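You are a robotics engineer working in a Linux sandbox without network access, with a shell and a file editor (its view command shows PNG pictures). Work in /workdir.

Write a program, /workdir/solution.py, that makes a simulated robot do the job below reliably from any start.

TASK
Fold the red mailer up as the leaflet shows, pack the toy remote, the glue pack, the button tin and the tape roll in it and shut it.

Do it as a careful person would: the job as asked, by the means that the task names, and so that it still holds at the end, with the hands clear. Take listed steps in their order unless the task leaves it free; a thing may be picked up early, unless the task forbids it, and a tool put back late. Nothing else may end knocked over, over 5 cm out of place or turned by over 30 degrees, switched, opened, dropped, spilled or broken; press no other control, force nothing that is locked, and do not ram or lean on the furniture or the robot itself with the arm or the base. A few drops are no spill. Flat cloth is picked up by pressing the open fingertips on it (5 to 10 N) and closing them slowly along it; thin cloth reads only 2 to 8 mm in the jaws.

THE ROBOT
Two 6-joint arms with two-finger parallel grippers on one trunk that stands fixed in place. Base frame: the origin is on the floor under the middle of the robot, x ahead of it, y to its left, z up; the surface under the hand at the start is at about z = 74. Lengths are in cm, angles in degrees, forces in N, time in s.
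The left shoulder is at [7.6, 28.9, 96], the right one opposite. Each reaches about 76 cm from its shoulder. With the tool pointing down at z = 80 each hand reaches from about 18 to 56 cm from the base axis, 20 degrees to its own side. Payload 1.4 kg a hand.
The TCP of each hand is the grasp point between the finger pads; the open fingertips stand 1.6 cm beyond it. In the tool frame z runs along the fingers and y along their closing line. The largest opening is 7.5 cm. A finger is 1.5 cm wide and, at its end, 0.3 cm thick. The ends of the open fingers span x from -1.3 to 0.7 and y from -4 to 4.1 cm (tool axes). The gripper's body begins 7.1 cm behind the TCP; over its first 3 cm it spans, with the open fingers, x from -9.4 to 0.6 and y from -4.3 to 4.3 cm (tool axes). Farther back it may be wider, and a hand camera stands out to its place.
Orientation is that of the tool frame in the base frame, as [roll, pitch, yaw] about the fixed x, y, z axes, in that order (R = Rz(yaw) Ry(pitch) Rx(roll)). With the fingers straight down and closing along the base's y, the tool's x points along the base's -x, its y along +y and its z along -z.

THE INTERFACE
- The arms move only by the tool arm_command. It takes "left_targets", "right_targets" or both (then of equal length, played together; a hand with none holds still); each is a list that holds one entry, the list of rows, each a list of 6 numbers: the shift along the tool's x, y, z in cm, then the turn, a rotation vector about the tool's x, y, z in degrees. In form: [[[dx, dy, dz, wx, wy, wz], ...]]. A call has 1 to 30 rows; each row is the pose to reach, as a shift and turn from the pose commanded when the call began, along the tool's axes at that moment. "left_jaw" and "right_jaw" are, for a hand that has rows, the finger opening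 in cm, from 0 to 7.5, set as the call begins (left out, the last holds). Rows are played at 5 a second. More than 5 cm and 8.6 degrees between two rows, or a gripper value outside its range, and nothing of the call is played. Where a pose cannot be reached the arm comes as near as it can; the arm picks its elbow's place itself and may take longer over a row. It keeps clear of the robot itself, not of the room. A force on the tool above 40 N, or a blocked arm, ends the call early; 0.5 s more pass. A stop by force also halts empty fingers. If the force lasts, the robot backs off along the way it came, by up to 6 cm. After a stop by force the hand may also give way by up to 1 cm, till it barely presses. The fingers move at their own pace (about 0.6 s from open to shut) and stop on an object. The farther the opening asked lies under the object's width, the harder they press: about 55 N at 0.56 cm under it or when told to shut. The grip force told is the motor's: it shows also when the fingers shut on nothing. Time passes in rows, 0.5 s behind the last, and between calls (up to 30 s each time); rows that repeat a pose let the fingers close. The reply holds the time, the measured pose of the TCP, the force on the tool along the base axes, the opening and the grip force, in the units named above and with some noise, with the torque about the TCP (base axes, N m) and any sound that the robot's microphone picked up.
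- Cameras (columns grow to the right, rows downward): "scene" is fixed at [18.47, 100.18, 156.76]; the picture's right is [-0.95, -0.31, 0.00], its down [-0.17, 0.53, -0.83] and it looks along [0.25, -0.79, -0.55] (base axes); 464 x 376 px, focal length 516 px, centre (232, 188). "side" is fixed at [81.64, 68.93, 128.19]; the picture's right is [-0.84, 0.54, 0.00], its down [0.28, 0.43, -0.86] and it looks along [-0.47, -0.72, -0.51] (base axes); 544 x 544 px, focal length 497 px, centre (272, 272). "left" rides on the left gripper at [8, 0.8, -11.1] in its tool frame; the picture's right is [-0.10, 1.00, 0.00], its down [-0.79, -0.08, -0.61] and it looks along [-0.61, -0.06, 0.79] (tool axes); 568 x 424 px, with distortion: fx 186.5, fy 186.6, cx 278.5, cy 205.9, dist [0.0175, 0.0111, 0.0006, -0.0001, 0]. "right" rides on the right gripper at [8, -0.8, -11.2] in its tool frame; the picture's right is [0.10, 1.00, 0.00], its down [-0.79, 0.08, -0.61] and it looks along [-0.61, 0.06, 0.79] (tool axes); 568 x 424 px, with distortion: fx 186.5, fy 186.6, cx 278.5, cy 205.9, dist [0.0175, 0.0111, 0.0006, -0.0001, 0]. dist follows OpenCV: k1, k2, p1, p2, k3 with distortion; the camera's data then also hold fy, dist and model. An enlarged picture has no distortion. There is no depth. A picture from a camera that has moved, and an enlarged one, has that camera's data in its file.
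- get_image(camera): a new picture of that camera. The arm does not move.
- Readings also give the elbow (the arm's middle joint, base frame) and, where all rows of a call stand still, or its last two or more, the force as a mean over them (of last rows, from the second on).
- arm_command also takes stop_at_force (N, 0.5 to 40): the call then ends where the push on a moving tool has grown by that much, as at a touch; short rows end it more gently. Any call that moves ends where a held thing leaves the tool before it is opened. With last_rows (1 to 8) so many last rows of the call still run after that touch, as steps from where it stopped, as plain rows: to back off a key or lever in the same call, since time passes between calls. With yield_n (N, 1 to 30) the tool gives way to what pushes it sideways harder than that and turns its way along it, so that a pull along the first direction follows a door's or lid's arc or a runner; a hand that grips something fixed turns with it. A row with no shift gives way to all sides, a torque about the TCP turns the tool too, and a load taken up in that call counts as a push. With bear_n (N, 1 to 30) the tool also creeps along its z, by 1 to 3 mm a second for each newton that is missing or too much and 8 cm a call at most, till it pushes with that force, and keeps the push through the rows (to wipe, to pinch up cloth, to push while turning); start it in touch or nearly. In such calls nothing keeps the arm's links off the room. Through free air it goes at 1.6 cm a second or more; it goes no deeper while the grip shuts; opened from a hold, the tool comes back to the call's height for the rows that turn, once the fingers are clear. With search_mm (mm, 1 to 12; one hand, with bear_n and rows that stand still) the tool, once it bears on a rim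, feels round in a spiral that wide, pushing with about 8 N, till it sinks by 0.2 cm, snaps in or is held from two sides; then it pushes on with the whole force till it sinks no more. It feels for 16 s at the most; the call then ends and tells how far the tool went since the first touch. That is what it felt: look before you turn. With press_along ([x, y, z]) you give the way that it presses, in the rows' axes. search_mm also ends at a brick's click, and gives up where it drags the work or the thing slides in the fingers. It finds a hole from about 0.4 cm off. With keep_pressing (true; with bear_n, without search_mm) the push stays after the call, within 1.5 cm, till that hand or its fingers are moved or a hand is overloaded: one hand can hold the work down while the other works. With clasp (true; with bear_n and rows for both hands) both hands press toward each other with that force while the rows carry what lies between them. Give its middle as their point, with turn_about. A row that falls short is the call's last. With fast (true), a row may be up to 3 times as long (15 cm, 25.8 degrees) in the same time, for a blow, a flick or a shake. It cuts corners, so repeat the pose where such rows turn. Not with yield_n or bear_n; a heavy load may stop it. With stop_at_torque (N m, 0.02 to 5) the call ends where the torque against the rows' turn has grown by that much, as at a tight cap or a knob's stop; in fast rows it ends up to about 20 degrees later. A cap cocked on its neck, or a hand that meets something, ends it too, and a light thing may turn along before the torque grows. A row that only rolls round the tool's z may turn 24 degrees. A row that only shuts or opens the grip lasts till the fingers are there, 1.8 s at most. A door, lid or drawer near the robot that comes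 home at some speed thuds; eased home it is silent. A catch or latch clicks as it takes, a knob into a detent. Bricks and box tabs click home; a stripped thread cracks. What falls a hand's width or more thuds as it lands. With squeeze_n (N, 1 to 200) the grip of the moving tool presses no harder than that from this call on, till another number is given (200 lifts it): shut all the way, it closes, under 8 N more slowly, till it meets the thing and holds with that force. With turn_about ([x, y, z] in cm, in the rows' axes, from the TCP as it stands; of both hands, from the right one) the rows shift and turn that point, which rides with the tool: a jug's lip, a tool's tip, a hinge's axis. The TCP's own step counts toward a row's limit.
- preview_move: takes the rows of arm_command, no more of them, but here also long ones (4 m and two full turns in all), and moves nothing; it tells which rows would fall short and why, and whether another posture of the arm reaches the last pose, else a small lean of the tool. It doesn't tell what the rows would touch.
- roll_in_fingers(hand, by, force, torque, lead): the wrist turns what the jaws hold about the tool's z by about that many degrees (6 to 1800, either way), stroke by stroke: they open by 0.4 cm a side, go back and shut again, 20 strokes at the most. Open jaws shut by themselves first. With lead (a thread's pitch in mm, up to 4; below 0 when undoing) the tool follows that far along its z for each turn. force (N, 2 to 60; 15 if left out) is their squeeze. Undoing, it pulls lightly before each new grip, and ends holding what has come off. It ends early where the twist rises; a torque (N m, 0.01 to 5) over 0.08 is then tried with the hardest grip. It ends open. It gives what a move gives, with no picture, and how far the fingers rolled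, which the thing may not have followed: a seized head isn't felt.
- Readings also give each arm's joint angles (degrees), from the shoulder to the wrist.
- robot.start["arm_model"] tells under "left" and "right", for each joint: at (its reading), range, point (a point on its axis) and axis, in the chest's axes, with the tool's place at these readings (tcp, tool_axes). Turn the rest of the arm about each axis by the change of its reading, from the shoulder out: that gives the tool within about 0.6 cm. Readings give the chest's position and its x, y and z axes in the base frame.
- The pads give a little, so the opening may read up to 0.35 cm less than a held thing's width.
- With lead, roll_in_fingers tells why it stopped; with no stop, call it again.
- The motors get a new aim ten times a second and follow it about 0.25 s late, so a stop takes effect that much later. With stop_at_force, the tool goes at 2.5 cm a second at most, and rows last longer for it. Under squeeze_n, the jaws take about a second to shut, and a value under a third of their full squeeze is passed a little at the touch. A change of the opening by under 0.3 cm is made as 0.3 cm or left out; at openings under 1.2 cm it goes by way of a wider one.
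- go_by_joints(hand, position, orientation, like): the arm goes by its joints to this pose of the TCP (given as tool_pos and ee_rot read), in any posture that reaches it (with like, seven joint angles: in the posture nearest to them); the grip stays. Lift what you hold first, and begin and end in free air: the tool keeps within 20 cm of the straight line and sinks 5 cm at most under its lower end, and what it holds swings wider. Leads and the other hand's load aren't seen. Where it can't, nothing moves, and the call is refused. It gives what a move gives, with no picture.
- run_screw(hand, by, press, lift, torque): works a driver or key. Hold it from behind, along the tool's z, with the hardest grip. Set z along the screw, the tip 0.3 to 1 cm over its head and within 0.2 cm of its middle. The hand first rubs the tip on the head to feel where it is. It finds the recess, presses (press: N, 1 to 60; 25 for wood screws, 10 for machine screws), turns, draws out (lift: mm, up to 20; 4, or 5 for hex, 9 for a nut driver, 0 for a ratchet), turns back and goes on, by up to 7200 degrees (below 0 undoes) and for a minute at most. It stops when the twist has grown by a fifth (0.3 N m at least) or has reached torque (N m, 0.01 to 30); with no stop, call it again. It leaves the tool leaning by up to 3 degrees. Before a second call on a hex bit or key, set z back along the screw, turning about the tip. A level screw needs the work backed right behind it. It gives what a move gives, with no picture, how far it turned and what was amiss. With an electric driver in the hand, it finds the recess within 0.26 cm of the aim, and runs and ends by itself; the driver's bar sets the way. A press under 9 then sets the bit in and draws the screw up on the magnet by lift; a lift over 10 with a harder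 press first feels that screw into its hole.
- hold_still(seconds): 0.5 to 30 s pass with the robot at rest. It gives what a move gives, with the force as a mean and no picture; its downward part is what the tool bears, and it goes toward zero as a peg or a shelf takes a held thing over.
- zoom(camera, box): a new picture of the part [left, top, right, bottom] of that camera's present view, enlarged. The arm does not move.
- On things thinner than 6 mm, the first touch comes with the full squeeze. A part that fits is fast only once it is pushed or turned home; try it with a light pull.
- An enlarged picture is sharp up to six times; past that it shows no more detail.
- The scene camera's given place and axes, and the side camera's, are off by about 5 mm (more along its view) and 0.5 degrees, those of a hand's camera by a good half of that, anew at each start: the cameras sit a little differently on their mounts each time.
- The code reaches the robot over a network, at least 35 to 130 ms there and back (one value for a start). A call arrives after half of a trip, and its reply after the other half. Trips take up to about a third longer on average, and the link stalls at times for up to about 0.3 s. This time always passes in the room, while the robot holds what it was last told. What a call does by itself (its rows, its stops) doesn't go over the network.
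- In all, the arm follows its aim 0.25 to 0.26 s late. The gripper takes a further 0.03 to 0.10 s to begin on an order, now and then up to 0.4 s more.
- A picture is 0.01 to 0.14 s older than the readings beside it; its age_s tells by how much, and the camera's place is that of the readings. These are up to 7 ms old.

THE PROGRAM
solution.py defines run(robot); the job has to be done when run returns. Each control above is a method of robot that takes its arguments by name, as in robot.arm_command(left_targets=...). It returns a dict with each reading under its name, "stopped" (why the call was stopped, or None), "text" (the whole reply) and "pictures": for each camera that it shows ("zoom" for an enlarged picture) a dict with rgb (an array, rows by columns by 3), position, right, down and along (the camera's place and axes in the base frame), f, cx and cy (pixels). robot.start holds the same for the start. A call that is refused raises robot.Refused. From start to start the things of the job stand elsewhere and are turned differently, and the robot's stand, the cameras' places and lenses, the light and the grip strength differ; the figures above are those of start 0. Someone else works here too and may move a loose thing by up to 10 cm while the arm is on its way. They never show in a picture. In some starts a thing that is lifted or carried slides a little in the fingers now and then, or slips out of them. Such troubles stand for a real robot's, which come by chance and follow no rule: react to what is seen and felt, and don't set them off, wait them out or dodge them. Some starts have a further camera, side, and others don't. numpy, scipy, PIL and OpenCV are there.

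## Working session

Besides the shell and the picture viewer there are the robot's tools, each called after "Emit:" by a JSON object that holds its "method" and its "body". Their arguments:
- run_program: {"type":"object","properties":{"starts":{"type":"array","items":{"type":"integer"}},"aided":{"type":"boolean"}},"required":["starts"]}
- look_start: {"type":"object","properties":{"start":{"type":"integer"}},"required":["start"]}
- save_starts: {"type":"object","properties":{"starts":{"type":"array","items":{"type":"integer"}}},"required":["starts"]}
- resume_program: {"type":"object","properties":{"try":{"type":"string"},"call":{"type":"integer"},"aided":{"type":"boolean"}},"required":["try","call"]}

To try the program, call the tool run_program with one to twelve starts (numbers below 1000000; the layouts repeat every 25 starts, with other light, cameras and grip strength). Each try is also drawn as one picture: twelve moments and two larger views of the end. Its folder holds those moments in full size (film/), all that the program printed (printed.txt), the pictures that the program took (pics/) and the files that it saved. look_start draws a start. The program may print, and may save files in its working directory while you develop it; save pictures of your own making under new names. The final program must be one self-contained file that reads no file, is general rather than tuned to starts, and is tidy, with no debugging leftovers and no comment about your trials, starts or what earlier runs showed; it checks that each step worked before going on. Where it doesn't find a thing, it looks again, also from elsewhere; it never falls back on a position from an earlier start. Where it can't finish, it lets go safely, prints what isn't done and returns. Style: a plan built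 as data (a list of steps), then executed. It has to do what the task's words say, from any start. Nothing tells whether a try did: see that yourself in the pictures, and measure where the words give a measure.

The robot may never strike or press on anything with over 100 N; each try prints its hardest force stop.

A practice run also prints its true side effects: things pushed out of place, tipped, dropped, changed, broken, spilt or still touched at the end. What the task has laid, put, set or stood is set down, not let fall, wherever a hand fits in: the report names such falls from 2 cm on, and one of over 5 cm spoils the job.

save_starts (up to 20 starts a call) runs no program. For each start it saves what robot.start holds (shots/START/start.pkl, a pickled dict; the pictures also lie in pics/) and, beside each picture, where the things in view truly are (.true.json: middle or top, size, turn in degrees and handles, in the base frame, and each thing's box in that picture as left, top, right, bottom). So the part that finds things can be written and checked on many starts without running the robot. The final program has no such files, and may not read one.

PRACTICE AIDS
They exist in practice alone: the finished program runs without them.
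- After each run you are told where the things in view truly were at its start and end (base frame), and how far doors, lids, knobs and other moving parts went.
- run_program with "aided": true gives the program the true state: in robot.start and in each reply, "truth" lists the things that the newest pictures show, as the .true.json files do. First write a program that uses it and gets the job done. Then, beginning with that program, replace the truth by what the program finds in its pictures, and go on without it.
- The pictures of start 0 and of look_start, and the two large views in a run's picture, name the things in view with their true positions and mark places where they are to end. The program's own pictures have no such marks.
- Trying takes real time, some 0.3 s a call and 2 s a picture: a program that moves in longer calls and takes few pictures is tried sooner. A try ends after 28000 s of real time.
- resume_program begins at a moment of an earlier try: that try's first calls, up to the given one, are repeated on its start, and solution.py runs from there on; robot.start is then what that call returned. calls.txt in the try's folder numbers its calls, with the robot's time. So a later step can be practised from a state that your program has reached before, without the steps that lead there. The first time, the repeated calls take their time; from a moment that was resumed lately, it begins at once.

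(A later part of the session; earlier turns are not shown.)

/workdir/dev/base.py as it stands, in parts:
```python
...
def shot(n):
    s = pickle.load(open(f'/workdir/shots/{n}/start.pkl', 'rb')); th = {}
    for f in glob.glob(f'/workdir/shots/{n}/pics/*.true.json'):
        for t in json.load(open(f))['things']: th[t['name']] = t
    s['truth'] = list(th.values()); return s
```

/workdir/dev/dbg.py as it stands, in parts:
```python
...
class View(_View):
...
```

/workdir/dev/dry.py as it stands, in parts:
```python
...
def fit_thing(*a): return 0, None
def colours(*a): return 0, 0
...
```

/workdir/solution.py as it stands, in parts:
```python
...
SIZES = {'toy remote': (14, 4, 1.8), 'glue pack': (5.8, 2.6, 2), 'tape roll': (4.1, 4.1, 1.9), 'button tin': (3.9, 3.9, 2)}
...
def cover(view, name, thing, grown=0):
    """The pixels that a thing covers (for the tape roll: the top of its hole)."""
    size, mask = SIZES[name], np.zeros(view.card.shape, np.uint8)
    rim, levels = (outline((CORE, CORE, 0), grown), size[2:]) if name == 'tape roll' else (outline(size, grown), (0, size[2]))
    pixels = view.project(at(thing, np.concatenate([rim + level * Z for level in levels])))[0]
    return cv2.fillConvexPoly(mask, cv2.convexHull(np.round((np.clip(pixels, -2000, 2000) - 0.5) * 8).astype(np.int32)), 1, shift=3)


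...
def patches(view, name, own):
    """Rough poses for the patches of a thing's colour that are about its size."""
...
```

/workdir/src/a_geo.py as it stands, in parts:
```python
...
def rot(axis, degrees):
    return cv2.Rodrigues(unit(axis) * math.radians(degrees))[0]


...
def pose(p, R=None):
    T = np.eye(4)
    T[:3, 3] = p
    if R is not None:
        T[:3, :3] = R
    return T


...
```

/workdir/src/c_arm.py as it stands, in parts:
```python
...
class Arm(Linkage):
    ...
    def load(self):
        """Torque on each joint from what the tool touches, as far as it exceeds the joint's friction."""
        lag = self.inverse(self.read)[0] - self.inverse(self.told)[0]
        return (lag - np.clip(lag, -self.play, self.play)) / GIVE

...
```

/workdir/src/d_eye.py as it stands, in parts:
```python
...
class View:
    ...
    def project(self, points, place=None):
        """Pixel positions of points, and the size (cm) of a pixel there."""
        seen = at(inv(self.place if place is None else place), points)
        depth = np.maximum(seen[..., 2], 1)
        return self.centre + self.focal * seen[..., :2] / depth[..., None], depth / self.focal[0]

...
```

```bash
cd /workdir; cat src/i_shut.py src/y_plan.py src/z_run.py; cat dev/mk.sh dev/rs.sh dev/lg.sh dev/exp.py dev/base.py; cat dev/t10.py /tmp/t6.py /tmp/t4.py
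```

```text
# ---------------------------------------------------------------- shutting

def offset(job, side, target, shift):
    """A target's pose, shifted along the mailer's axes."""
    return pose(job.place[:3, :3] @ np.multiply(shift, (job.arms[side].sign, 1, 1))) @ target[0]


def turn_wing(job, side):
    """Pinches a wing of the lid and turns it in."""
    wing = side + ' wing'

    def held(angle, moment=0):
        T = panel('wing', back=90, lid=job.angles['lid'], wing=angle)
        return job.aimed(side, at(T, (13.2, 17.2, CARD / 2)), T[:3, :3] @ (-1, -1, 0), T[:3, :3] @ X, moment=-moment * Z)

    hold_wall(job, OTHER[side], 14, 8)
    job.locate()
    if job.angles.get(wing, 0) > 50:
        return
    job.move({side: [job.target(side, (21, 2, 15), 50, 35, 8), withdrawn(held(0), 5)]}, {side: 4.5})
    job.move({side: held(0)}, step=1.5)
    pinch(job, side, held(0), 'wing')
    job.move({side: [held(angle, min(angle / 3, 12)) for angle in np.linspace(10, 125, 8)]}, hold=3)
    kept = job.arms[side].width > 0.1
    job.move({side: [held(100, 6), held(70)]})
    job.move({side: [held(70)] * 2 + [withdrawn(held(70), 4.5)]}, {side: 3})
    need(kept, 'the wing slipped out of the fingers')
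    job.angles[wing] = 68


def crease_wing(job, side):
    """Pushes the wing on with the front finger while the other passes behind the lid, then pinches wing and lid together."""
    opening = 5

    def finger(u, v, inward=0, back=0):
        return job.target(side, (u, v, 12.2), 90, np.interp(u, (7, 13), (66, 52)), 0, (0, opening / 2, 1.6), (-inward, back, 0))

    pushed = finger(5.6, 3.3, 1, 2)
    job.move({side: [job.target(side, (17, 2, 14), 50, 40, 15), finger(15.5, 1.8)]}, {side: opening})
    job.move({side: [finger(12.3, 1.8), finger(10.3, 1.8, 2), finger(8, 2.4, 2.5, 1), pushed]}, step=0.7, hold=2)
    job.move({side: [pushed] * 4 + [finger(5.6, 2.9)]}, {side: 0}, hold=9, squeeze_n=15)
    flattened = 0.45 < job.arms[side].width < 1.5
    job.wait(3)
    job.move({side: [finger(5.6, 2.9)] * 3 + [finger(5.8, 1)]}, {side: 7.5}, step=0.7, hold=1, squeeze_n=200)
    job.move({side: finger(15, 1)}, step=2)
    job.move({side: [job.target(side, (20, 1, 14), 50, 38, 8), job.parked(side)]})
    need(flattened, 'the wing does not turn far enough')
    job.angles[side + ' wing'] = 99


def crease_tuck(job, side):
    """Pinches the tuck flap and bends it as far as the wings allow."""
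    helper = OTHER[side]

    def held(tuck, lid, tuck_moment=0, lid_moment=0, out=0):
        force = (tuck_moment - lid_moment) / 10.47
        point = at(panel('tuck', back=90, lid=lid, tuck=tuck), (2.5 + out * sin(30), 24.27 + out * cos(30), CARD / 2))
        return job.target(side, point, 90, 30, lid + tuck, push=force * np.array([0, cos(lid), sin(lid)]),
                          moment=(tuck_moment + 2.6 * force * cos(tuck)) * X)

    def moment(angle):
        return math.copysign(min(0.36 * abs(angle), 9 + 0.085 * abs(angle)), angle)

    hold_wall(job, helper, 14, 8)
    job.locate('lid', 'tuck')
    tuck, lid = job.angles['tuck'], job.angles['lid']
    job.move({side: [offset(job, side, held(tuck, lid, out=6), (4, -8, 0)), held(tuck, lid, out=6)]}, {side: 4.5})
    job.move({side: held(tuck, lid)}, step=1.5)
    pinch(job, side, held(tuck, lid), 'tuck flap')
    stages = ((10, 0), (25, 0), (40, -3), (55, -8), (70, -14), (85, -20), (100, -29), (112, -37), (122, -45))
    job.move({side: [held(tuck, lid, moment(tuck), moment(lid)) for tuck, lid in stages],
              helper: on_wall(job, helper, 89, 14, 8, brace=(0, -1.5))}, turn=6, hold=2)
    job.wait(6)
    job.move({side: [held(100, -35, 9, -5), held(75, -15, 0, 3), held(72, 3, 0, 8), held(73, -6)], helper: on_wall(job, helper, 89, 10, 8)})
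    job.move({side: [held(73, -6)] * 2 + [held(73, -6, out=6), job.target(side, (14, 0, 22), 90, 30, 20), job.parked(side)]}, {side: 4})
    release_wall(job)
    job.angles.update(front=90, lid=-8, tuck=66)
    job.locate('lid', 'tuck')
    need(job.angles['tuck'] > 40, 'the tuck flap springs back too far')


def fork(job, side, point, pitch, offside=0, push=(0, 0)):
    """The open fingers, one before the other, with a point between their tips (offside: cm toward the front finger)."""
    return job.target(side, point, 90, 26, pitch, (0.6, offside, 1.6), (0, *push))


def cage_tuck(job, side):
    """Leads the lid forward by a fingertip on its flap, drives the open fingers over both so that the flap folds in, and pinches them."""
    rest, opening = job.angles['lid'], 3.9
    lid = max(25, rest + 12)

    def leading(lid, tuck, pitch, *push):
        return fork(job, side, at(panel('tuck', back=90, lid=lid, tuck=tuck), (0.3, 24.4, 0)), pitch, opening / 2, push)

    def wedge(*push):
        ends = at(panel('lid', back=90, lid=lid), (0.3, 18.4, 0)), at(panel('tuck', back=90, lid=lid, tuck=116), (0.3, 24.95, 0))
        return fork(job, side, np.mean(ends, 0), lid - 32, 0, push)

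    start, lids = leading(rest, job.angles['tuck'], 12, 0, 0), rest + (lid - rest) * np.array([0.2, 0.55, 0.85])
    job.move({side: [offset(job, side, start, shift) for shift in ((14, -3, 4), (0, 0, 4), (0, 0, 1.2))]}, {side: opening}, squeeze_n=200)
    job.move({side: [start, leading(lids[0], 76, 7, -0.7, -2), leading(lids[1], 88, 0, -0.3, -3.5), leading(lids[2], 96, -6, 0.5, -4.5)]},
             step=0.7)
    job.move({side: wedge(2.4, -7)}, step=0.2, hold=4)
    job.move({side: wedge(2, -7)}, {side: 0}, hold=4, squeeze_n=10)
    need(2.8 < job.arms[side].width < 4.5, 'the lid slipped out of the pinch')


def on_lid(job, side, touch, lid, pitch, opening, force=0, over=0):
    """The rear fingertip on the lid; touch is its place along the lid's crease and its distance from it."""
    point = at(panel('lid', back=90, lid=lid), (touch[0], 11.2 + touch[1], 0)) + over * Z
    return fork(job, side, point, pitch, -opening / 2, (0, -force))


def swing_lid(job, side):
    """Swings the pinched lid down until its flap is inside the front wall, and eases the pinch; returns where it touches the lid."""
    arm = job.arms[side]
    width, grasp = arm.width, inv(job.place) @ arm.now()
    u, v, z = at(grasp, (0.6, -arm.sign * width / 2, 1.6)) - (0, 5.4, 5.95)
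    start, touch = math.degrees(math.atan2(-v, z)), (arm.sign * u, math.hypot(v, z))
    pitch = math.degrees(math.atan2(grasp[1, 2], -grasp[2, 2]))
    job.move({side: [on_lid(job, side, touch, lid, pitch + lid - start, width, np.interp(lid, (25, 45, 70), (4.3, 3.5, 3)))
                     for lid in np.linspace(start + 3, 70, 6)]}, step=0.5, turn=4, hold=1)
    need(arm.width > 1.5, 'the lid slipped out of the pinch')
    job.move({side: [on_lid(job, side, touch, lid, pitch, width + 0.4, 5) for lid, pitch in ((72, 27), (78, 13), (84, 3))]},
             {side: width + 0.4}, turn=4, squeeze_n=200)
    return touch


def look_at_lid(job):
    job.tell_apart(*(dict(lid=lid, tuck=179 - lid) for lid in (91, 81, 73)), *(dict(lid=lid, tuck=70) for lid in (-10, 10, 30, 50)))
    job.locate(*['lid'] if job.angles['lid'] < 65 else [])


def shut_lid(job, side):
    """Brings the lid down with its flap inside the front wall, then presses it home with the rear finger."""
    arm, beside, touch = job.arms[side], job.target(side, (16, -2, 14), 60, 15, 10), (0.3, 7.4)
    if job.angles['lid'] < 65:
        cage_tuck(job, side)
        touch = swing_lid(job, side)
    else:
        job.move({side: [beside, *(on_lid(job, side, touch, 78, 3, 5, over=over) for over in (5, 1))]}, {side: 5}, squeeze_n=200)
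    for force in (10, 13, 16):
        job.move({side: [on_lid(job, side, touch, 90, 3, 5, share * force) for share in (0.6, 1)]}, {side: 5}, step=0.5, hold=2)
        job.wait(6)
        home = at(arm.now(), TIP)[2] < at(arm.goal, TIP)[2] + 0.6
        if home:
            break
    job.move({side: [*(on_lid(job, side, touch, 90, 3, 5, over=over) for over in (0, 7)), beside, job.parked(side)]})
    job.wait(3)
    look_at_lid(job)
    need(home, 'the lid does not go all the way down')
    need(job.angles['lid'] > 85, 'the lid springs open')

# ---------------------------------------------------------------- when a step fails

def let_go(job):
    """Sets down what is carried, opens the hands and draws them back."""
    for side, arm in job.arms.items():
        with contextlib.suppress(Failed, job.robot.Refused):
            if job.carrier == side and arm.width > 1.4:
                job.move({side: pose((TABLE + MAT + GRIP_HEIGHT - at(arm.goal, TIP)[2]) * Z) @ arm.goal}, step=1, stop_at_force=12)
        out, _, height = abs(at(inv(job.place) @ arm.now(), TIP))
        with contextlib.suppress(Failed, job.robot.Refused):
            job.move({side: arm.now()}, hold=2)
            job.move({side: arm.goal}, {side: 7.5 if height > 9 else min(7.5, arm.width + 2.5)}, hold=3, squeeze_n=200)
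        with contextlib.suppress(Failed, job.robot.Refused):
            if height < 9 or out < 16:
                back = arm.goal @ pose(-4.5 * Z)
                raised = pose(np.clip((12 if out < 26 else 3) - height, 0, 8) * Z) @ back
                job.move({side: [back, raised, pose(arm.sign * max(0, 14 - out) * job.place[:3, 0]) @ raised]}, step=1.5)
    job.holder = job.carrier = None
    for side in SIDES:
        with contextlib.suppress(Failed, job.robot.Refused):
            job.park(side)
        with contextlib.suppress(Failed, job.robot.Refused):
            job.rejoin(side)


def recover(job):
    """Lets go, looks how the mailer now lies and stands, and brings it back to its place if it has been moved."""
    let_go(job)
    if job.room is None:
        return
    job.settled = False
    if job.angles.get('back', 0) > 10 and not clicked(job, 'right'):
        job.tell_apart(dict(floor=0, back=82), dict(floor=14, back=46), dict(floor=18, back=18))
        job.locate('floor', 'back')
    elif job.angles.get('tuck', 0) > 40:
        look_at_lid(job)
    else:
        job.locate(*sorted(job.loose))
    if not near(job.place, job.home, 2.5, 6) and job.angles.get('lid', 0) < 20:
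        if job.angles.get('front', 0) < 55:
            square_up(job)
        else:
            recentre(job, 'right' if job.place[1, 3] < job.home[1, 3] else 'left')
            let_go(job)
    job.settled = True


# ---------------------------------------------------------------- the plan

TRIES = 4
# what is to be done, how many steps to go back by if it fails, the action and its arguments
PLAN = [
    ('find the blank and calibrate the hands on it', 0, survey),
    ('square the blank up', 0, square_up),
    ('lift the right front ear', 0, lift_ear, 'right'),
    ('lift the front wall', 1, lift_front, 'right'),
    ('stand the front wall up', 2, stand_front, 'right'),
    ('fold the left front ear in', 0, fold_front_ear, 'left'),
    ('fold the left back ear in', 0, fold_back_ear, 'left'),
    ('loosen the left side', 0, loosen_strip, 'left'),
    ('put the blank straight', 0, recentre, 'right'),
    ('fold the right front ear in', 0, fold_front_ear, 'right'),
    ('fold the right back ear in', 0, fold_back_ear, 'right'),
    ('loosen the right side', 0, loosen_strip, 'right'),
    ('put the blank straight again', 0, recentre, 'left'),
    ('raise the back wall', 0, raise_back, 'right'),
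    ('roll the right side wall in', 1, close_side, 'right'),
    ('let go of the back wall', 0, leave_back, 'right'),
    ('roll the left side wall in', 0, close_side, 'left'),
    ('let go of the tray', 0, finish_tray),
    ('pack the toy remote', 0, pack, 'toy remote'),
    ('pack the glue pack', 0, pack, 'glue pack'),
    ('pack the button tin', 0, pack, 'button tin'),
    ('pack the tape roll', 0, pack, 'tape roll'),
    ('fold the left wing in', 0, turn_wing, 'left'),
    ('crease the left wing', 1, crease_wing, 'left'),
    ('fold the right wing in', 0, turn_wing, 'right'),
    ('crease the right wing', 1, crease_wing, 'right'),
    ('crease the tuck flap', 0, crease_tuck, 'right'),
    ('shut the lid', 0, shut_lid, 'right'),
]


def execute(job, number=0):
    """Works through the plan; after a failure it lets go, looks again and retries. Returns the steps that are not done."""
    failures, shaken = [0] * len(PLAN), False
    while number < len(PLAN):
        what, back, action, *arguments = PLAN[number]
        try:
            if shaken:
                recover(job)
            action(job, *arguments)
            number, shaken = number + 1, False
        except (Failed, job.robot.Refused, np.linalg.LinAlgError, ValueError, cv2.error) as trouble:
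            print(f'Trying to {what}: {trouble}.')
            failures[number] += 1
            if failures[number] == TRIES:
                let_go(job)
                break
            number, shaken = number - back, True
    return [step[0] for step in PLAN[number:]]


def run(robot):
    left_to_do = execute(Job(robot))
    print('Not done: ' + '; '.join(left_to_do) + '.' if left_to_do else 'The mailer is folded, packed and shut.')
#!/bin/bash
cd /workdir; cat src/[a-y]_*.py dev/dbg.py dev/${1:-exp.py} > solution.py; python3 -c "import ast;ast.parse(open('/workdir/solution.py').read())"
#!/bin/bash
# rs.sh run start saved-step [first [last]] : build a resume program, print the call to resume from; X=extra code, C=call
cd /workdir; f=$(ls runs/$1_start$2/state_$(printf %02d $3)${C:+_$C}*.pkl | head -1)
printf "%s\ndef run(robot):\n    drive(resume(robot, '/workdir/$f'), ${4:-$3}, ${5:-99})\n" "$X" > dev/exp_r.py; bash dev/mk.sh exp_r.py; echo $f; python3 -c "
import pickle; print('call', pickle.load(open('$f','rb'))['calls'])"
#!/bin/bash
# lg.sh run start [from-step [to-step]] : compact log
f=/workdir/runs/$1_start$2/log.txt
awk -v a=${3:-0} -v b=${4:-99} '/^== [0-9]/{n=$2} n>=a && n<=b' $f | sed 's/<[a-z_]*:[0-9]*//g; s/, / /g; s/-0\.0\b/0/g; s/\b0\.0\b/0/g; s/\b0\././g' | cut -c1-${W:-170}
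def run(robot):
    drive(Dev(robot))
import sys, pickle, json, glob, os
for _f in sorted(glob.glob('/workdir/src/[a-x]_*.py')): exec(compile(open(_f).read(), _f, 'exec'))
np.set_printoptions(precision=2, suppress=True, linewidth=200)
def shot(n):
    s = pickle.load(open(f'/workdir/shots/{n}/start.pkl', 'rb')); th = {}
    for f in glob.glob(f'/workdir/shots/{n}/pics/*.true.json'):
        for t in json.load(open(f))['things']: th[t['name']] = t
    s['truth'] = list(th.values()); return s
"""t10.py run...: refits the kept pictures of goods; prints the bad ones and statistics"""
exec(open('/workdir/dev/base.py').read())
class J: pass
Q = {}
for run in sys.argv[1:]:
    for folder in sorted(glob.glob('/workdir/runs/%s_start*' % run)):
        st = sorted(glob.glob(folder + '/state_*.pkl'))
        if not st: continue
        job = J(); job.room = pickle.load(open(st[-1], 'rb'))['room']
        if job.room is None: continue
        for f in sorted(glob.glob(folder + '/g*.pkl')):
            d = pickle.load(open(f, 'rb')); job.place = d['place']; name = d['name']
            if not d['views'] or name not in d['things']: continue
            q, T = spot(job, View(*d['views'][0]), name, d['guesses']); t = d['things'][name]
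            true = d['gauge'] @ pose(np.array(t['centre']) - Z * SIZES[name][2] / 2, rot(Z, t['yaw']))
            e = np.linalg.norm((T - true)[:2, 3]) if T is not None else 99
            if len(d['guesses']): Q.setdefault((name, bool(in_tray(job, true))), []).append(q)
            if len(d['guesses']) and (q < .6 or e > 1) or q > .35 and e > 2: print(f.split('runs/')[1], name, len(d['guesses']), 'q %.2f e %.1f' % (q, e))
for k, v in Q.items(): print(k, len(v), np.percentile(v, [0, 10, 50]).round(2))
exec(open('/workdir/dev/base.py').read())
from PIL import Image
ims = []
for f in sys.argv[1:]:
    d = pickle.load(open('/workdir/runs/' + f, 'rb')); v = View(*d['views'][0]); name = d['name']; t = d['things'][name]
    true = d['gauge'] @ pose(np.array(t['centre']) - Z * SIZES[name][2] / 2, rot(Z, t['yaw']))
    c = v.project(true[:3, 3])[0].astype(int); im = v.colour.clip(0, 255).astype(np.uint8); m = cover(v, name, true)
    x0, y0 = max(0, c[0] - 60), max(0, c[1] - 60); im = cv2.resize(im[y0:y0 + 120, x0:x0 + 120], (480, 480), interpolation=cv2.INTER_CUBIC); m = cv2.resize(m[y0:y0 + 120, x0:x0 + 120], (480, 480), interpolation=cv2.INTER_NEAREST)
    cv2.drawContours(im, cv2.findContours(m, cv2.RETR_LIST, cv2.CHAIN_APPROX_NONE)[0], -1, (0, 255, 255), 1); ims.append(im)
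Image.fromarray(np.hstack(ims)).save('/tmp/o.png')
exec(open('/workdir/dev/base.py').read())
for run in ['099_start%d' % s for s in (12,13,14,16,17,18)] + ['100_start%d' % s for s in range(8)]:
    out = []
    for step, name in ((19, 'toy remote'), (20, 'glue pack'), (21, 'button tin'), (22, 'tape roll')):
        fs = sorted(glob.glob('/workdir/runs/%s/state_%02d_*.pkl' % (run, step)))
        if not fs: continue
        d = pickle.load(open(fs[0], 'rb')); t = d['things'][name]
        u, v, z = at(inv(d['trueM']), t['centre']); s = d['packed'][name]
        D = inv(d['place']) @ d['gauge'] @ d['trueM']
        out.append('%s %5.2f %5.2f seen %5.2f %5.2f d %4.1f %4.1f' % (name.split()[0][:4], u, v, s[0,3]-u, s[1,3]-v, D[0,3], D[1,3]))
    print(run[:3], run[9:].ljust(2), ' | '.join(out))
```

```bash
cd /workdir; cat dev/dbg.py; W=200 dev/lg.sh 101 7 21 21 | head -80
```

```text
import pickle, os, sys, time, traceback
from PIL import Image
np.set_printoptions(precision=2, suppress=True, linewidth=200)
TNAME = {'front wall': 'front', 'back wall': 'back', 'lid': 'lid', 'tuck flap': 'tuck'}
for _s in SIDES:
    for _a, _b in (('front ear', 'front ear'), ('back ear', 'back ear'), ('outer wall', 'outer'), ('wall top', 'top'), ('inner wall', 'inner'), ('lid wing', 'wing')): TNAME[_s + ' ' + _a] = _s + ' ' + _b
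SHORT = lambda n: ''.join(w[0] for w in n.split()).upper() if ' ' in n else n
LOG = []; FAULTS = []
def say(*a): LOG.append(' '.join(map(str, a))); open('log.txt', 'a').write(LOG[-1] + '\n')
def caller():
    f = sys._getframe(2); out = []
    while f and f.f_code.co_name not in ('drive', 'run', 'go', 'execute'):
        if f.f_code.co_name not in ('move', 'play', 'call', 'park', 'pinch', 'locate'): out.append('%s:%d' % (f.f_code.co_name, f.f_lineno - f.f_code.co_firstlineno))
        f = f.f_back
    return '<'.join(out)
class Dev(Job):
    snaps = True
    def __init__(s, robot):
        Job.__init__(s, robot); s.calls = 0; s.ang = {}; s.things = {}; s.trueM = None; s.gauge = np.eye(4); s.lags = []; s.pics = []; s.t = 0
        s.fixed = {k: {a: b for a, b in c.items() if a != 'rgb'} for k, c in robot.start['pictures'].items() if k in ('scene', 'side')}; s.absorb(robot.start)
    def absorb(s, r):
        t = r.get('truth') or []
        for x in t:
            old = s.things.get(x['name'])
            if old and x['name'] in SIZES and np.linalg.norm(np.subtract(old['centre'], x['centre'])) > 1.5 and min(a.width for a in s.arms.values()) < 9: say('   moved', x['name'], old['centre'], '->', x['centre'], x['yaw'], x['tilt'])
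            s.things[x['name']] = x
            if x['name'] == 'red mailer': s.trueM = pose([*x['centre'][:2], TABLE], rot(Z, x['yaw'])); s.lift = (x['centre'][2] - 74.15, x['tilt'])
        s.ang.update({TNAME[x['name'][11:]]: x['now'] for x in t if 'now' in x})
    def call(s, name, **kw):
        r = Job.call(s, name, **kw); s.calls += 1; s.absorb(r); s.t = r.get('t', s.t)
        if 'left_tool_pos' in r:
            for line in r['text'].split('\n'):
                key = line.split(':')[0]
                if not (key.startswith(('left_', 'right_', 'chest')) or key == 't' or 'joints allow' in key or 'stops so far' in key or not key): say('  !! call', s.calls, caller(), line[:170])
            s.lags.append({k: dict(call=s.calls, told=a.inverse(a.told)[0], read=a.inverse(a.read)[0], head=a.heading.copy(), push=a.push, plan=a.planned) for k, a in s.arms.items()})
        return r
    def row(s, arm, goal, push):
        T = Job.row(s, arm, goal, push)
        if arm.margin < 0: say('  IK', caller(), arm.side, 'margin %.0f' % arm.margin, arm.planned.round(0))
        return T
    def state(s):
        if s.trueM is None: return ''
        D = inv(s.place) @ s.gauge @ s.trueM
        return ' '.join('%s=%.0f' % (SHORT(k), s.ang[k]) for k in PANELS if abs(s.ang.get(k, 0)) >= 1.5 and (k in s.loose or abs(s.ang[k] - s.angles.get(k, 0)) > 2.5)) + ' d(%.1f %.1f %.0f)' % (D[0, 3], D[1, 3], heading(D)) + (' up%.1f/%d' % s.lift if s.lift[0] > 0.25 or s.lift[1] > 1 else '')
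    def snap(s, name, p=(0, 0, 4), size=44):
        cam = 'side' if 'side' in s.fixed else 'scene'; c = s.fixed[cam]; q = at(inv(camera_pose(c)) @ s.place, p); u, v = c['cx'] + c['f'] * q[0] / q[2], c['cy'] + c['f'] * q[1] / q[2]; h = size * c['f'] / q[2] / 2
        W, H = 2 * c['cx'], 2 * c['cy']
        r = s.call('zoom', camera=cam, box=[int(max(0, u - h)), int(max(0, v - h * H / W)), int(min(W, u + h)), int(min(H, v + h * H / W))])
        Image.fromarray(r['pictures']['zoom']['rgb']).save('s%03d_%s.jpg' % (s.calls, name), quality=88)
    def move(s, paths, *a, **k):
        who = caller()
        try: Job.move(s, paths, *a, **k)
        finally:
            near = [x for x in paths if at(s.arms[x].goal, TIP)[2] < TABLE + 8 or s.arms[x].push.any() or 'wing' in who or 'tuck' in who or 'lid' in who]
            if s.snaps and near and not who.startswith(('survey', 'square_up')): s.snap(who.split('<')[0].replace(':', '_'))
            if not who.startswith('survey'): say('  [%d %s]' % (s.calls, who), s.state() if s.snaps and near else '', *['|%s e%s w%.2f' % (x[0], (at(inv(s.place) @ s.arms[x].now(), TIP) - at(inv(s.place) @ s.arms[x].goal, TIP)).round(1).tolist(), s.arms[x].width) + s.force(x) for x in paths])
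        if FAULTS and who.startswith(FAULTS[0]):
            FAULTS.pop(0); s.astray |= set(paths); raise Failed('injected')
    def measure(s, name, bent):
        r = Job.measure(s, name, bent); say('  <%d measure %s %.0f true %.0f>' % (s.calls, name, r, s.ang.get(name, 0))); return r
    def tell_apart(s, *shapes):
        Job.tell_apart(s, *shapes); say('  <%d tell_apart' % s.calls, {SHORT(k): (s.angles[k], round(s.ang.get(k, 0))) for k in shapes[0]})
    def force(s, x):
        a = s.arms[x]
        if not a.push.any(): return ''
        T, P, A = a.forward(a.q); lag = a.inverse(a.told)[0] - a.inverse(a.read)[0] - SAG * weight_torques(T, P, A); tau = (lag - a.play * a.heading * 0.7) / GIVE
        J = np.array([joint_torques(P, A, at(T, TIP), e) for e in np.eye(3)] + list(A.T / 100)).T; W = 1 / (a.play / GIVE); S = np.array([9, 9, 9, 15, 15, 15.])
        w = S * np.linalg.solve((J * S).T * W ** 2 @ (J * S) + np.eye(6) * .25, (J * S).T * W ** 2 @ tau)
        return ' F%s' % (s.place[:3, :3].T @ w[:3]).round(1).tolist()
    def locate(s, *unknown):
        before = (s.place, dict(s.angles), sorted(s.loose | set(unknown)), unknown); s.seen = []
        try: return Job.locate(s, *unknown)
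        finally:
            pickle.dump(dict(views=s.seen, before=before, after=(s.place, dict(s.angles)), true=(s.gauge @ s.trueM if s.trueM is not None else None, dict(s.ang)), things=s.things, gauge=s.gauge, arms={k: (a.now(), a.width, a.q) for k, a in s.arms.items()}), open('v%03d.pkl' % s.calls, 'wb'))
            say('  <%d locate %s t=%.0f> (%.1f %.1f %.0f) ag %.2f' % (s.calls, caller(), s.t, *s.place[:2, 3], heading(s.place), AG[-1] if AG else 0), s.state(), '| err', *['%s%+.0f' % (SHORT(k), s.angles.get(k, 0) - s.ang.get(k, 0)) for k in before[2] if abs(s.angles.get(k, 0) - s.ang.get(k, 0)) > 1.5])
    def mark(s, name):
        s.wait(0.5); d = {k: v for k, v in s.__dict__.items() if k not in ('robot', 'seen')}; pickle.dump({**d, "arms": {k: a.__dict__ for k, a in s.arms.items()}}, open("state_%s_%d.pkl" % (name, s.calls), "wb"))
AG = []; _fit_mailer = fit_mailer; _calibrate = calibrate; _View = View; CUR = []
def fit_mailer(*a, **k): r = _fit_mailer(*a, **k); AG.append(r[2]); return r
class View(_View):
    def __init__(v, camera, picture, place):
        _View.__init__(v, camera, picture, place)
        if CUR and hasattr(CUR[0], 'seen') and picture is not CUR[0].scene_picture: CUR[0].seen.append((camera, picture, place))
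def calibrate(job, sightings):
    t = time.time(); r = _calibrate(job, sightings)
    if len(sightings) > 4:
        if job.trueM is not None:
            a = np.subtract(*(job.things['red mailer %s inner wall' % k]['centre'] for k in SIDES[::-1])) if all('red mailer %s inner wall' % k in job.things for k in SIDES) else job.trueM[:3, 0]
            job.gauge = job.place @ inv(on_table(*job.trueM[:2, 3], math.degrees(math.atan2(a[1], a[0]))))
        say('  cal', len(sightings), 'misfit med %.1f max %.1f' % (np.median(r), max(r)), 'gauge', at(job.gauge, (40, 0, 74)) - (40, 0, 74), '%.1f' % heading(job.gauge), 't %.1f' % (time.time() - t))
        pickle.dump(dict(sightings=sightings, views=job.seen, place=job.place, things=job.things, gauge=job.gauge, errors={k: a.errors for k, a in job.arms.items()}, start=job.robot.start), open('cal.pkl', 'wb'))
    return r
def resume(robot, path):
    G = Dev.__new__(Dev); G.__dict__.update(pickle.load(open(path, 'rb'))); G.robot = robot
    for k, d in list(G.arms.items()): G.arms[k] = Arm.__new__(Arm); G.arms[k].__dict__.update(d)
    return G
_spot = spot; _fit_thing = fit_thing; _recover = recover; NF = [0]
def thing_error(job, name, T):
    t = job.things.get(name)
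    if T is None or not t: return ''
    true = job.gauge @ pose(np.array(t['centre']) - Z * SIZES[name][2] / 2, rot(Z, t['yaw']))
    return 'err %s%s' % ((T[:3, 3] - true[:3, 3]).round(1).tolist(), ' %.0f' % wrap(heading(T) - heading(true), 180) if SIZES[name][0] > 5 else '')
def keep(job, view, name, guesses, tag):
    NF[0] += 1; v = [v for v in job.seen if v[2] is view.place][-1:]
    pickle.dump(dict(views=v, name=name, guesses=guesses, things=job.things, gauge=job.gauge, place=job.place), open('%s%03d%s.pkl' % (tag, job.calls, view.camera[0]), 'wb'))
def spot(job, view, name, guesses=()):
    q, T = _spot(job, view, name, guesses); keep(job, view, name, guesses, 'g')
    if q > .25 or len(guesses): say('  spot', job.calls, caller(), view.camera[0], 'q %.2f' % q, '' if T is None else T[:3, 3].round(1).tolist(), thing_error(job, name, T))
    return q, T
def fit_thing(view, name, guess, *a):
    q, T = _fit_thing(view, name, guess, *a)
    if sys._getframe(1).f_code.co_name == 'put_in':
        job = CUR[0]; keep(job, view, name, [guess], 'h'); say('  inhand', job.calls, 'q %.2f' % q, 'shift', (inv(guess) @ T)[:2, 3].round(1).tolist(), 'guess', thing_error(job, name, guess), 'fit', thing_error(job, name, T))
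    return q, T
def recover(job):
    say('== recover call', job.calls); _recover(job); say('== recovered call', job.calls)
class Enough(Exception): pass
def drive(job, first=0, last=99):
    CUR[:] = [job]; job.seen = []
    for k, v in dict(clicks_before={k: -1 for k, n in (('right', 14), ('left', 16)) if first > n}, packed={}, carrier=None, settled=first > 1, astray=set()).items(): job.__dict__.setdefault(k, v)
    def wrapped(n, what, step):
        def go(job, *args):
            if job.calls != calls0: job.mark('%02d' % n)
            if n > last: raise Enough()
            say('== %d %s call %d t %.0f' % (n, what, job.calls, job.t))
            try: step(job, *args)
            except Exception as e: say('FAILED', job.calls, repr(e), traceback.format_exc(limit=-2) if not isinstance(e, Failed) else ''); job.snap('failed'); raise
        return go
    calls0 = job.calls; PLAN[:] = [(what, back, wrapped(n, what, step), *args) for n, (what, back, step, *args) in enumerate(PLAN)]
    try: rest = execute(job, first); print('not done: ' + rest[0] if rest else 'all done', 't %.0f' % job.t)
    except Enough: print('done', last)
    except Exception as e: say(traceback.format_exc(limit=-3)); print('CRASH', repr(e))
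    say('== end call', job.calls); job.snap('end')
    pickle.dump(job.lags, open('lags.pkl', 'wb'))
== 21 pack the tape roll call 488 t 605
  <491 locate pack:2 t=605> (40.4 .2 -89) ag .94 RT=88 RI=92 d(-.1 0 0) | err
  [492 lookouts:3]  |l e[-.1 -.1 -.1] w0.00 |r e[.2 .1 -.1] w0.00
  spot 494 <genexpr>:0 l q .67 [33.6 41.3 74.0] err [-39.1 11.1 -.8]
  [495 lookouts:3]  |l e[0 -.1 -.2] w0.00 |r e[.1 .1 -.1] w0.00
  spot 497 <genexpr>:0 r q .31 [70.1 26.7 74.0] err [-2.6 -3.5 -.8]
  [498 lookouts:3]  |l e[-.1 -.2 -.1] w0.00 |r e[.2 .1 0] w0.00
  spot 500 <genexpr>:0 r q .69 [31.8 -50.2 74.0] err [-40.8 -80.4 -.8]
  [501 pack:5]  |l e[.1 -.2 -.2] w0.00
  [503 pick_up:10] RT=88 RI=92 d(-.1 0 0) |r e[.1 -.1 -.1] w7.48
  spot 504 pick_up:13 r q .62 [29.5 -47.0 74.0] err [-43.1 -77.1 -.8]
  [506 pick_up:10] RT=88 RI=92 d(-.1 0 0) |r e[0 0 -.1] w7.48
  spot 507 pick_up:13 r q .37 [29.4 -45.9 74.0] err [-43.3 -76.1 -.8]
FAILED 507 Failed('the tape roll is not where it was seen') 
== recover call 508
  [509 let_go:8]  |l e[.1 0 0] w0.00
  [510 let_go:9]  |l e[0 0 0] w7.51
  [512 let_go:8] RT=88 RI=92 d(-.1 0 0) |r e[-.1 0 -.1] w7.48
  [514 let_go:9] RT=88 RI=92 d(-.1 0 0) |r e[.1 -.1 -.1] w7.48
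  [515 let_go:14]  |r e[.1 .1 .1] w7.48
  [516 let_go:18]  |l e[-.1 -.2 -.2] w7.51
  [517 let_go:18]  |r e[0 0 -.1] w7.48
  <520 locate recover:12 t=632> (40.4 .5 -88) ag .92 RT=88 RI=92 d(.1 0 -1) | err lid-2 tuck+3
== recovered call 520
== 21 pack the tape roll call 521 t 634
  <524 locate pack:2 t=634> (40.4 .5 -88) ag .92 RT=88 RI=92 d(.1 0 -1) | err tuck+3
  [525 lookouts:3]  |l e[-.1 -.1 -.1] w0.00 |r e[.1 0 0] w0.00
  spot 527 <genexpr>:0 l q .64 [33.5 41.2 74.0] err [-39.2 11.1 -.8]
  spot 527 <genexpr>:0 r q .27 [50.1 20.1 74.0] err [-22.6 -10.1 -.8]
  [528 lookouts:3]  |l e[-.1 0 -.2] w0.00 |r e[.1 0 -.1] w0.00
  spot 530 <genexpr>:0 r q .37 [70.0 27.2 74.0] err [-2.6 -2.9 -.8]
  [531 lookouts:3]  |l e[-.1 -.2 -.1] w0.00 |r e[.1 .1 -.1] w0.00
  spot 533 <genexpr>:0 r q .73 [31.7 -50.0 74.0] err [-40.9 -80.2 -.8]
  [534 pack:5]  |l e[.1 -.1 -.1] w0.00
  [536 pick_up:10] RT=88 RI=92 d(.1 0 -1) |r e[.1 0 -.1] w7.51
  spot 537 pick_up:13 r q .61 [29.5 -47.0 74.0] err [-43.2 -77.1 -.8]
  [539 pick_up:10] RT=88 RI=92 d(.1 0 -1) |r e[0 0 -.1] w7.51
  spot 540 pick_up:13 r q .34 [29.5 -45.8 74.0] err [-43.1 -75.9 -.8]
FAILED 540 Failed('the tape roll is not where it was seen') 
== recover call 541
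  [542 let_go:8]  |l e[.1 0 0] w0.00
  [543 let_go:9]  |l e[.1 0 0] w7.45
  [545 let_go:8] RT=88 RI=92 d(.1 0 -1) |r e[0 0 0] w7.51
  [547 let_go:9] RT=88 RI=92 d(.1 0 -1) |r e[0 0 -.1] w7.51
  [548 let_go:14]  |r e[.1 .2 .1] w7.51
  [549 let_go:18]  |l e[0 -.1 -.1] w7.45
  [550 let_go:18]  |r e[-.1 .1 -.1] w7.51
  <553 locate recover:12 t=661> (40.4 .5 -88) ag .92 RT=88 RI=92 d(.1 0 -1) | err lid-2 tuck+4
== recovered call 553
== 21 pack the tape roll call 554 t 663
  <557 locate pack:2 t=663> (40.4 .5 -88) ag .93 RT=88 RI=92 d(.1 0 -1) | err tuck+3
  [558 lookouts:3]  |l e[0 -.1 -.2] w0.00 |r e[0 0 .2] w0.00
  spot 560 <genexpr>:0 l q .68 [33.5 41.2 74.0] err [-39.1 11.1 -.8]
  [561 lookouts:3]  |l e[0 -.1 -.1] w0.00 |r e[.1 0 -.1] w0.00
  [564 lookouts:3]  |l e[0 -.1 -.1] w0.00 |r e[.1 0 -.1] w0.00
  spot 566 <genexpr>:0 r q .71 [31.8 -50.0 74.0] err [-40.8 -80.1 -.8]
  [567 pack:5]  |l e[.1 0 0] w0.00
  [569 pick_up:10] RT=88 RI=92 d(.1 0 -1) |r e[.1 .1 0] w7.51
  spot 570 pick_up:13 r q .65 [29.7 -47.0 74.0] err [-43.0 -77.1 -.8]
  [572 pick_up:10] RT=88 RI=92 d(.1 0 -1) |r e[-.1 0 -.1] w7.51
  spot 573 pick_up:13 r q .42 [29.2 -46.4 74.0] err [-43.4 -76.5 -.8]
FAILED 573 Failed('the tape roll is not where it was seen') 
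== recover call 574
  [575 let_go:8]  |l e[.1 0 -.1] w0.00
  [576 let_go:9]  |l e[0 0 0] w7.51
  [578 let_go:8] RT=88 RI=92 d(.1 0 -1) |r e[0 0 -.1] w7.51
  [580 let_go:9] RT=88 RI=92 d(.1 0 -1) |r e[0 0 -.1] w7.51
  [581 let_go:14]  |r e[0 .2 .2] w7.51
  [582 let_go:18]  |l e[0 -.1 -.1] w7.51
  [583 let_go:18]  |r e[-.1 0 -.1] w7.51
  <586 locate recover:12 t=690> (40.4 .4 -88) ag .93 RT=88 RI=92 d(.1 0 -1) | err lid-2 tuck+4
== recovered call 586
== 21 pack the tape roll call 587 t 692
  <590 locate pack:2 t=692> (40.4 .4 -88) ag .94 RT=88 RI=92 d(.1 0 -1) | err tuck+3
  [591 lookouts:3]  |l e[-.1 0 -.1] w0.00 |r e[.1 .1 .1] w0.00
  spot 593 <genexpr>:0 l q .32 [37.1 -2.4 74.3] err [-35.6 -32.5 -.5]
  [594 lookouts:3]  |l e[0 -.1 -.3] w0.00 |r e[.1 0 -.1] w0.00
  spot 596 <genexpr>:0 l q .26 [68.5 30.9 74.8] err [-4.1 .7 0]
  spot 596 <genexpr>:0 r q .40 [66.8 21.7 74.0] err [-5.9 -8.4 -.8]
  [597 lookouts:3]  |l e[-.1 -.2 -.1] w0.00 |r e[.1 -.1 -.1] w0.00
```

```bash
cd /workdir; cat > /tmp/t8.py <<'E'
exec(open('/workdir/dev/base.py').read())
from PIL import Image
ims = []
for f in sys.argv[1:]:
    d = pickle.load(open('/workdir/runs/' + f, 'rb')); v = View(*d['views'][0]); name = d['name']; t = d['things'][name]
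    true = d['gauge'] @ pose(np.array(t['centre']) - Z * SIZES[name][2] / 2, rot(Z, t['yaw']))
    im = v.colour.clip(0, 255).astype(np.uint8).copy(); c = v.project(true[:3, 3])[0].astype(int)
    cv2.circle(im, (int(c[0]), int(c[1])), 22, (0, 255, 255), 1); cv2.putText(im, f.split('/')[1], (5, 20), 0, .6, (255, 0, 255), 2); ims.append(im)
while len(ims) % 3: ims.append(ims[0] * 0)
Image.fromarray(np.vstack([np.hstack(ims[i:i + 3]) for i in range(0, len(ims), 3)])).save('/tmp/o.png')
E
ls runs/101_start7/g49*.pkl runs/101_start7/g50*.pkl; python3 /tmp/t8.py 101_start7/g49{4,7}{l,r}.pkl 101_start7/g500{l,r}.pkl
python3 - <<'E'
exec(open('/workdir/dev/base.py').read())
for n in range(25):
    s = shot(n); print(n, ' '.join('%s(%.0f %.0f%s)' % (t['name'].split()[0][:4], t['centre'][0], t['centre'][1], ' %.0f' % t['yaw'] if t['name'] in ('toy remote','glue pack') else '') for t in s['truth'] if t['name'] in SIZES))
E
```

```text
runs/101_start7/g494l.pkl
runs/101_start7/g494r.pkl
runs/101_start7/g497l.pkl
runs/101_start7/g497r.pkl
runs/101_start7/g500l.pkl
runs/101_start7/g500r.pkl
runs/101_start7/g504r.pkl
runs/101_start7/g507r.pkl
0 toy(44 25 -135) glue(62 -43 -58) butt(54 -50) tape(53 34)
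1 toy(54 32 133) glue(46 -55 -165) butt(42 -45) tape(62 23)
2 toy(56 33 -11) glue(49 -39 -93) butt(38 -40) tape(44 36)
3 toy(61 41 68) glue(46 -35 -104) butt(34 -34) tape(56 29)
4 toy(58 34 -126) glue(60 -39 78) butt(71 -40) tape(66 45)
5 toy(58 40 8) glue(36 -40 152) butt(40 -30) tape(45 38)
6 toy(48 50 39) glue(60 -32 -110) butt(49 -29) tape(38 42)
7 toy(60 33 171) glue(56 -44 65) butt(67 -47) tape(72 31)
8 toy(56 34 -25) glue(54 -34 -54) butt(46 -42) tape(44 40)
9 toy(46 36 -5) glue(49 -38 -130) butt(40 -32) tape(33 38)
10 toy(52 42 -9) glue(49 -29 -14) butt(48 -40) tape(39 45)
11 toy(62 35 -77) glue(63 -39 -104) butt(52 -37) tape(60 48)
12 toy(54 32 80) glue(50 -47 113) butt(60 -41) tape(52 20)
13 toy(37 42 99) glue(54 -44 170) butt(54 -33) tape(39 30)
14 toy(54 25 -86) glue(53 -47 123) butt(61 -40) tape(54 38)
15 toy(50 32 -96) glue(45 -38 88) butt(56 -37) tape(51 45)
16 toy(47 31 129) glue(36 -45 28) butt(42 -54) tape(55 20)
17 toy(58 39 -108) glue(47 -29 -21) butt(44 -40) tape(62 51)
18 toy(59 36 -8) glue(48 -30 -28) butt(44 -40) tape(46 38)
19 toy(58 27 -144) glue(69 -42 -36) butt(64 -52) tape(69 34)
20 toy(56 39 1) glue(52 -45 -171) butt(49 -34) tape(43 39)
21 toy(46 40 -55) glue(59 -29 -50) butt(51 -37) tape(39 51)
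22 toy(60 33 -4) glue(71 -33 -111) butt(60 -31) tape(47 34)
23 toy(52 34 168) glue(57 -42 -86) butt(46 -44) tape(65 31)
24 toy(62 22 -83) glue(54 -43 -84) butt(43 -46) tape(61 34)
```

View /tmp/o.png

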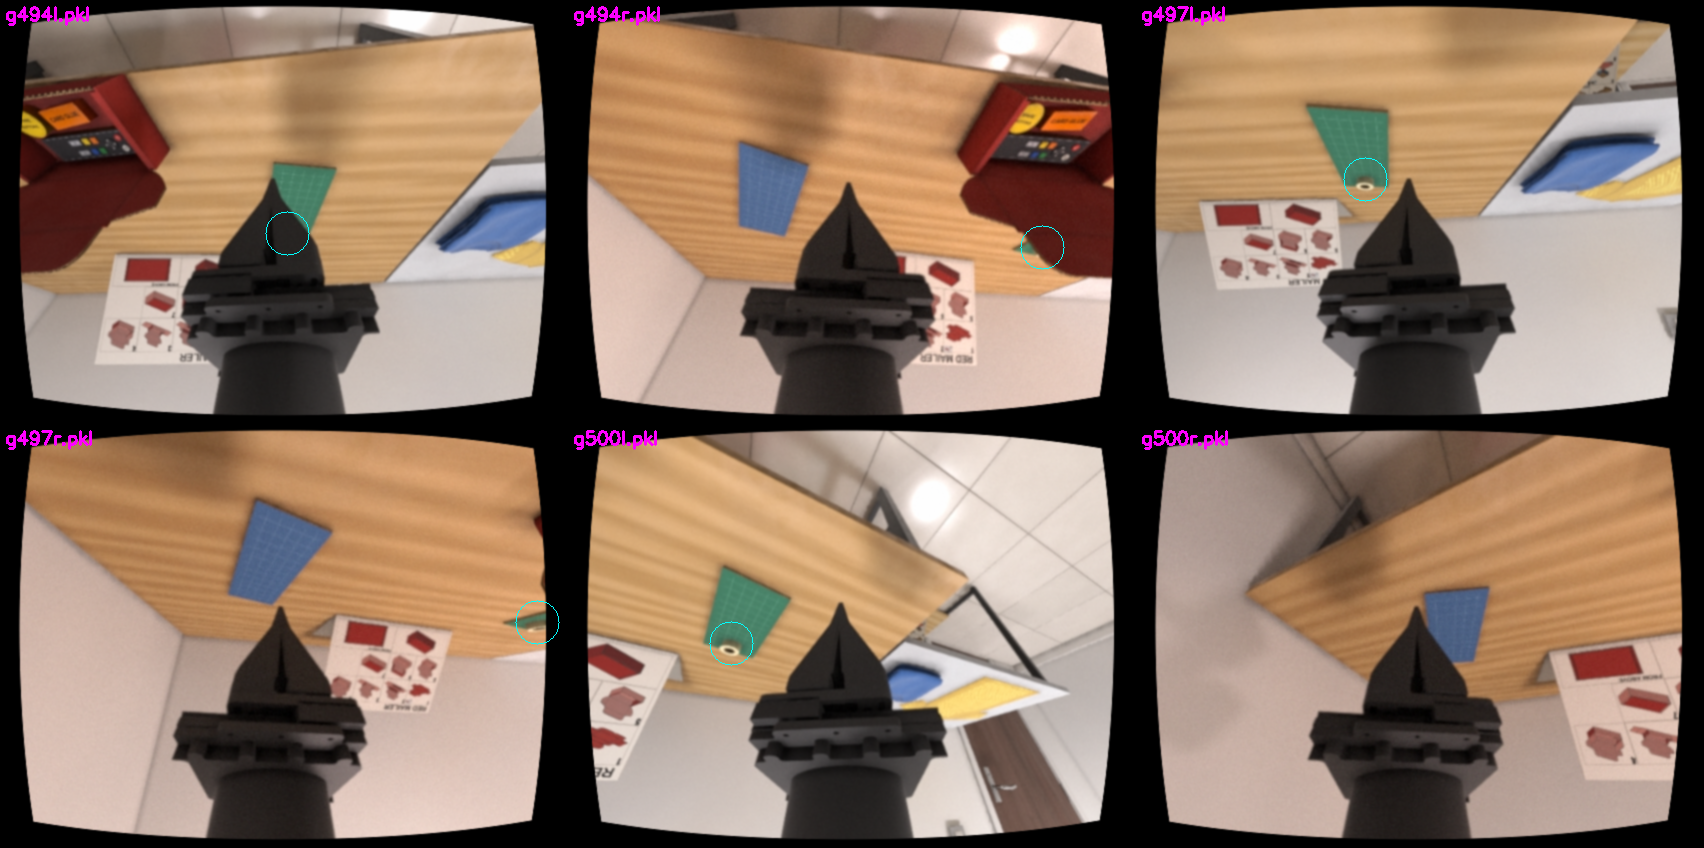

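```bash
cd /workdir; cat > /tmp/t9.py <<'E'
exec(open('/workdir/dev/base.py').read())
class J: pass
from PIL import Image
ims=[]
for f in sys.argv[1:]:
    job = J(); job.room = pickle.load(open(sorted(glob.glob('/workdir/runs/' + f.split('/')[0] + '/state_*.pkl'))[-1], 'rb'))['room']
    d = pickle.load(open('/workdir/runs/' + f, 'rb')); v = View(*d['views'][0]); name = d['name']; t = d['things'][name]; job.place = d['place']
    true = d['gauge'] @ pose(np.array(t['centre']) - Z * SIZES[name][2] / 2, rot(Z, t['yaw']))
    own, border, mat = colours(job, v, name)
    print(f, 'true', true[:3, 3], 'inside px', (cover(v, name, true, -0.2) > 0).sum())
    for g in patches(v, name, own):
        q, T = fit_thing(v, name, g, own, border)
        if q > .2 or np.linalg.norm((g - true)[:2, 3]) < 6: print('  ', g[:3, 3], q, T[:3, 3], (cover(v, name, T, -0.2) > 0).sum())
    c = v.project(true[:3, 3])[0].astype(int); x0, y0 = max(0, c[0] - 30), max(0, c[1] - 30)
    ims.append(np.vstack([cv2.resize(im[y0:y0 + 60, x0:x0 + 60], (360, 360), interpolation=cv2.INTER_NEAREST) for im in (v.colour.clip(0, 255).astype(np.uint8), (np.dstack([own, border, mat]) * 255).astype(np.uint8))]))
Image.fromarray(np.hstack(ims)).save('/tmp/o.png')
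E
python3 /tmp/t9.py 101_start7/g497l.pkl 101_start7/g500l.pkl 101_start7/g596l.pkl
```

```text
101_start7/g497l.pkl true [72.65 30.14 74.75] inside px 28
   [68.79 31.05 74.8 ] 0.20315479 [68.51 31.37 74.8 ] 36
101_start7/g500l.pkl true [72.65 30.14 74.75] inside px 38
   [69.04 30.64 74.8 ] 0.23502246 [68.59 30.64 74.8 ] 46
101_start7/g596l.pkl true [72.65 30.14 74.75] inside px 29
   [68.53 30.39 74.8 ] 0.26272425 [68.54 30.86 74.8 ] 38
```

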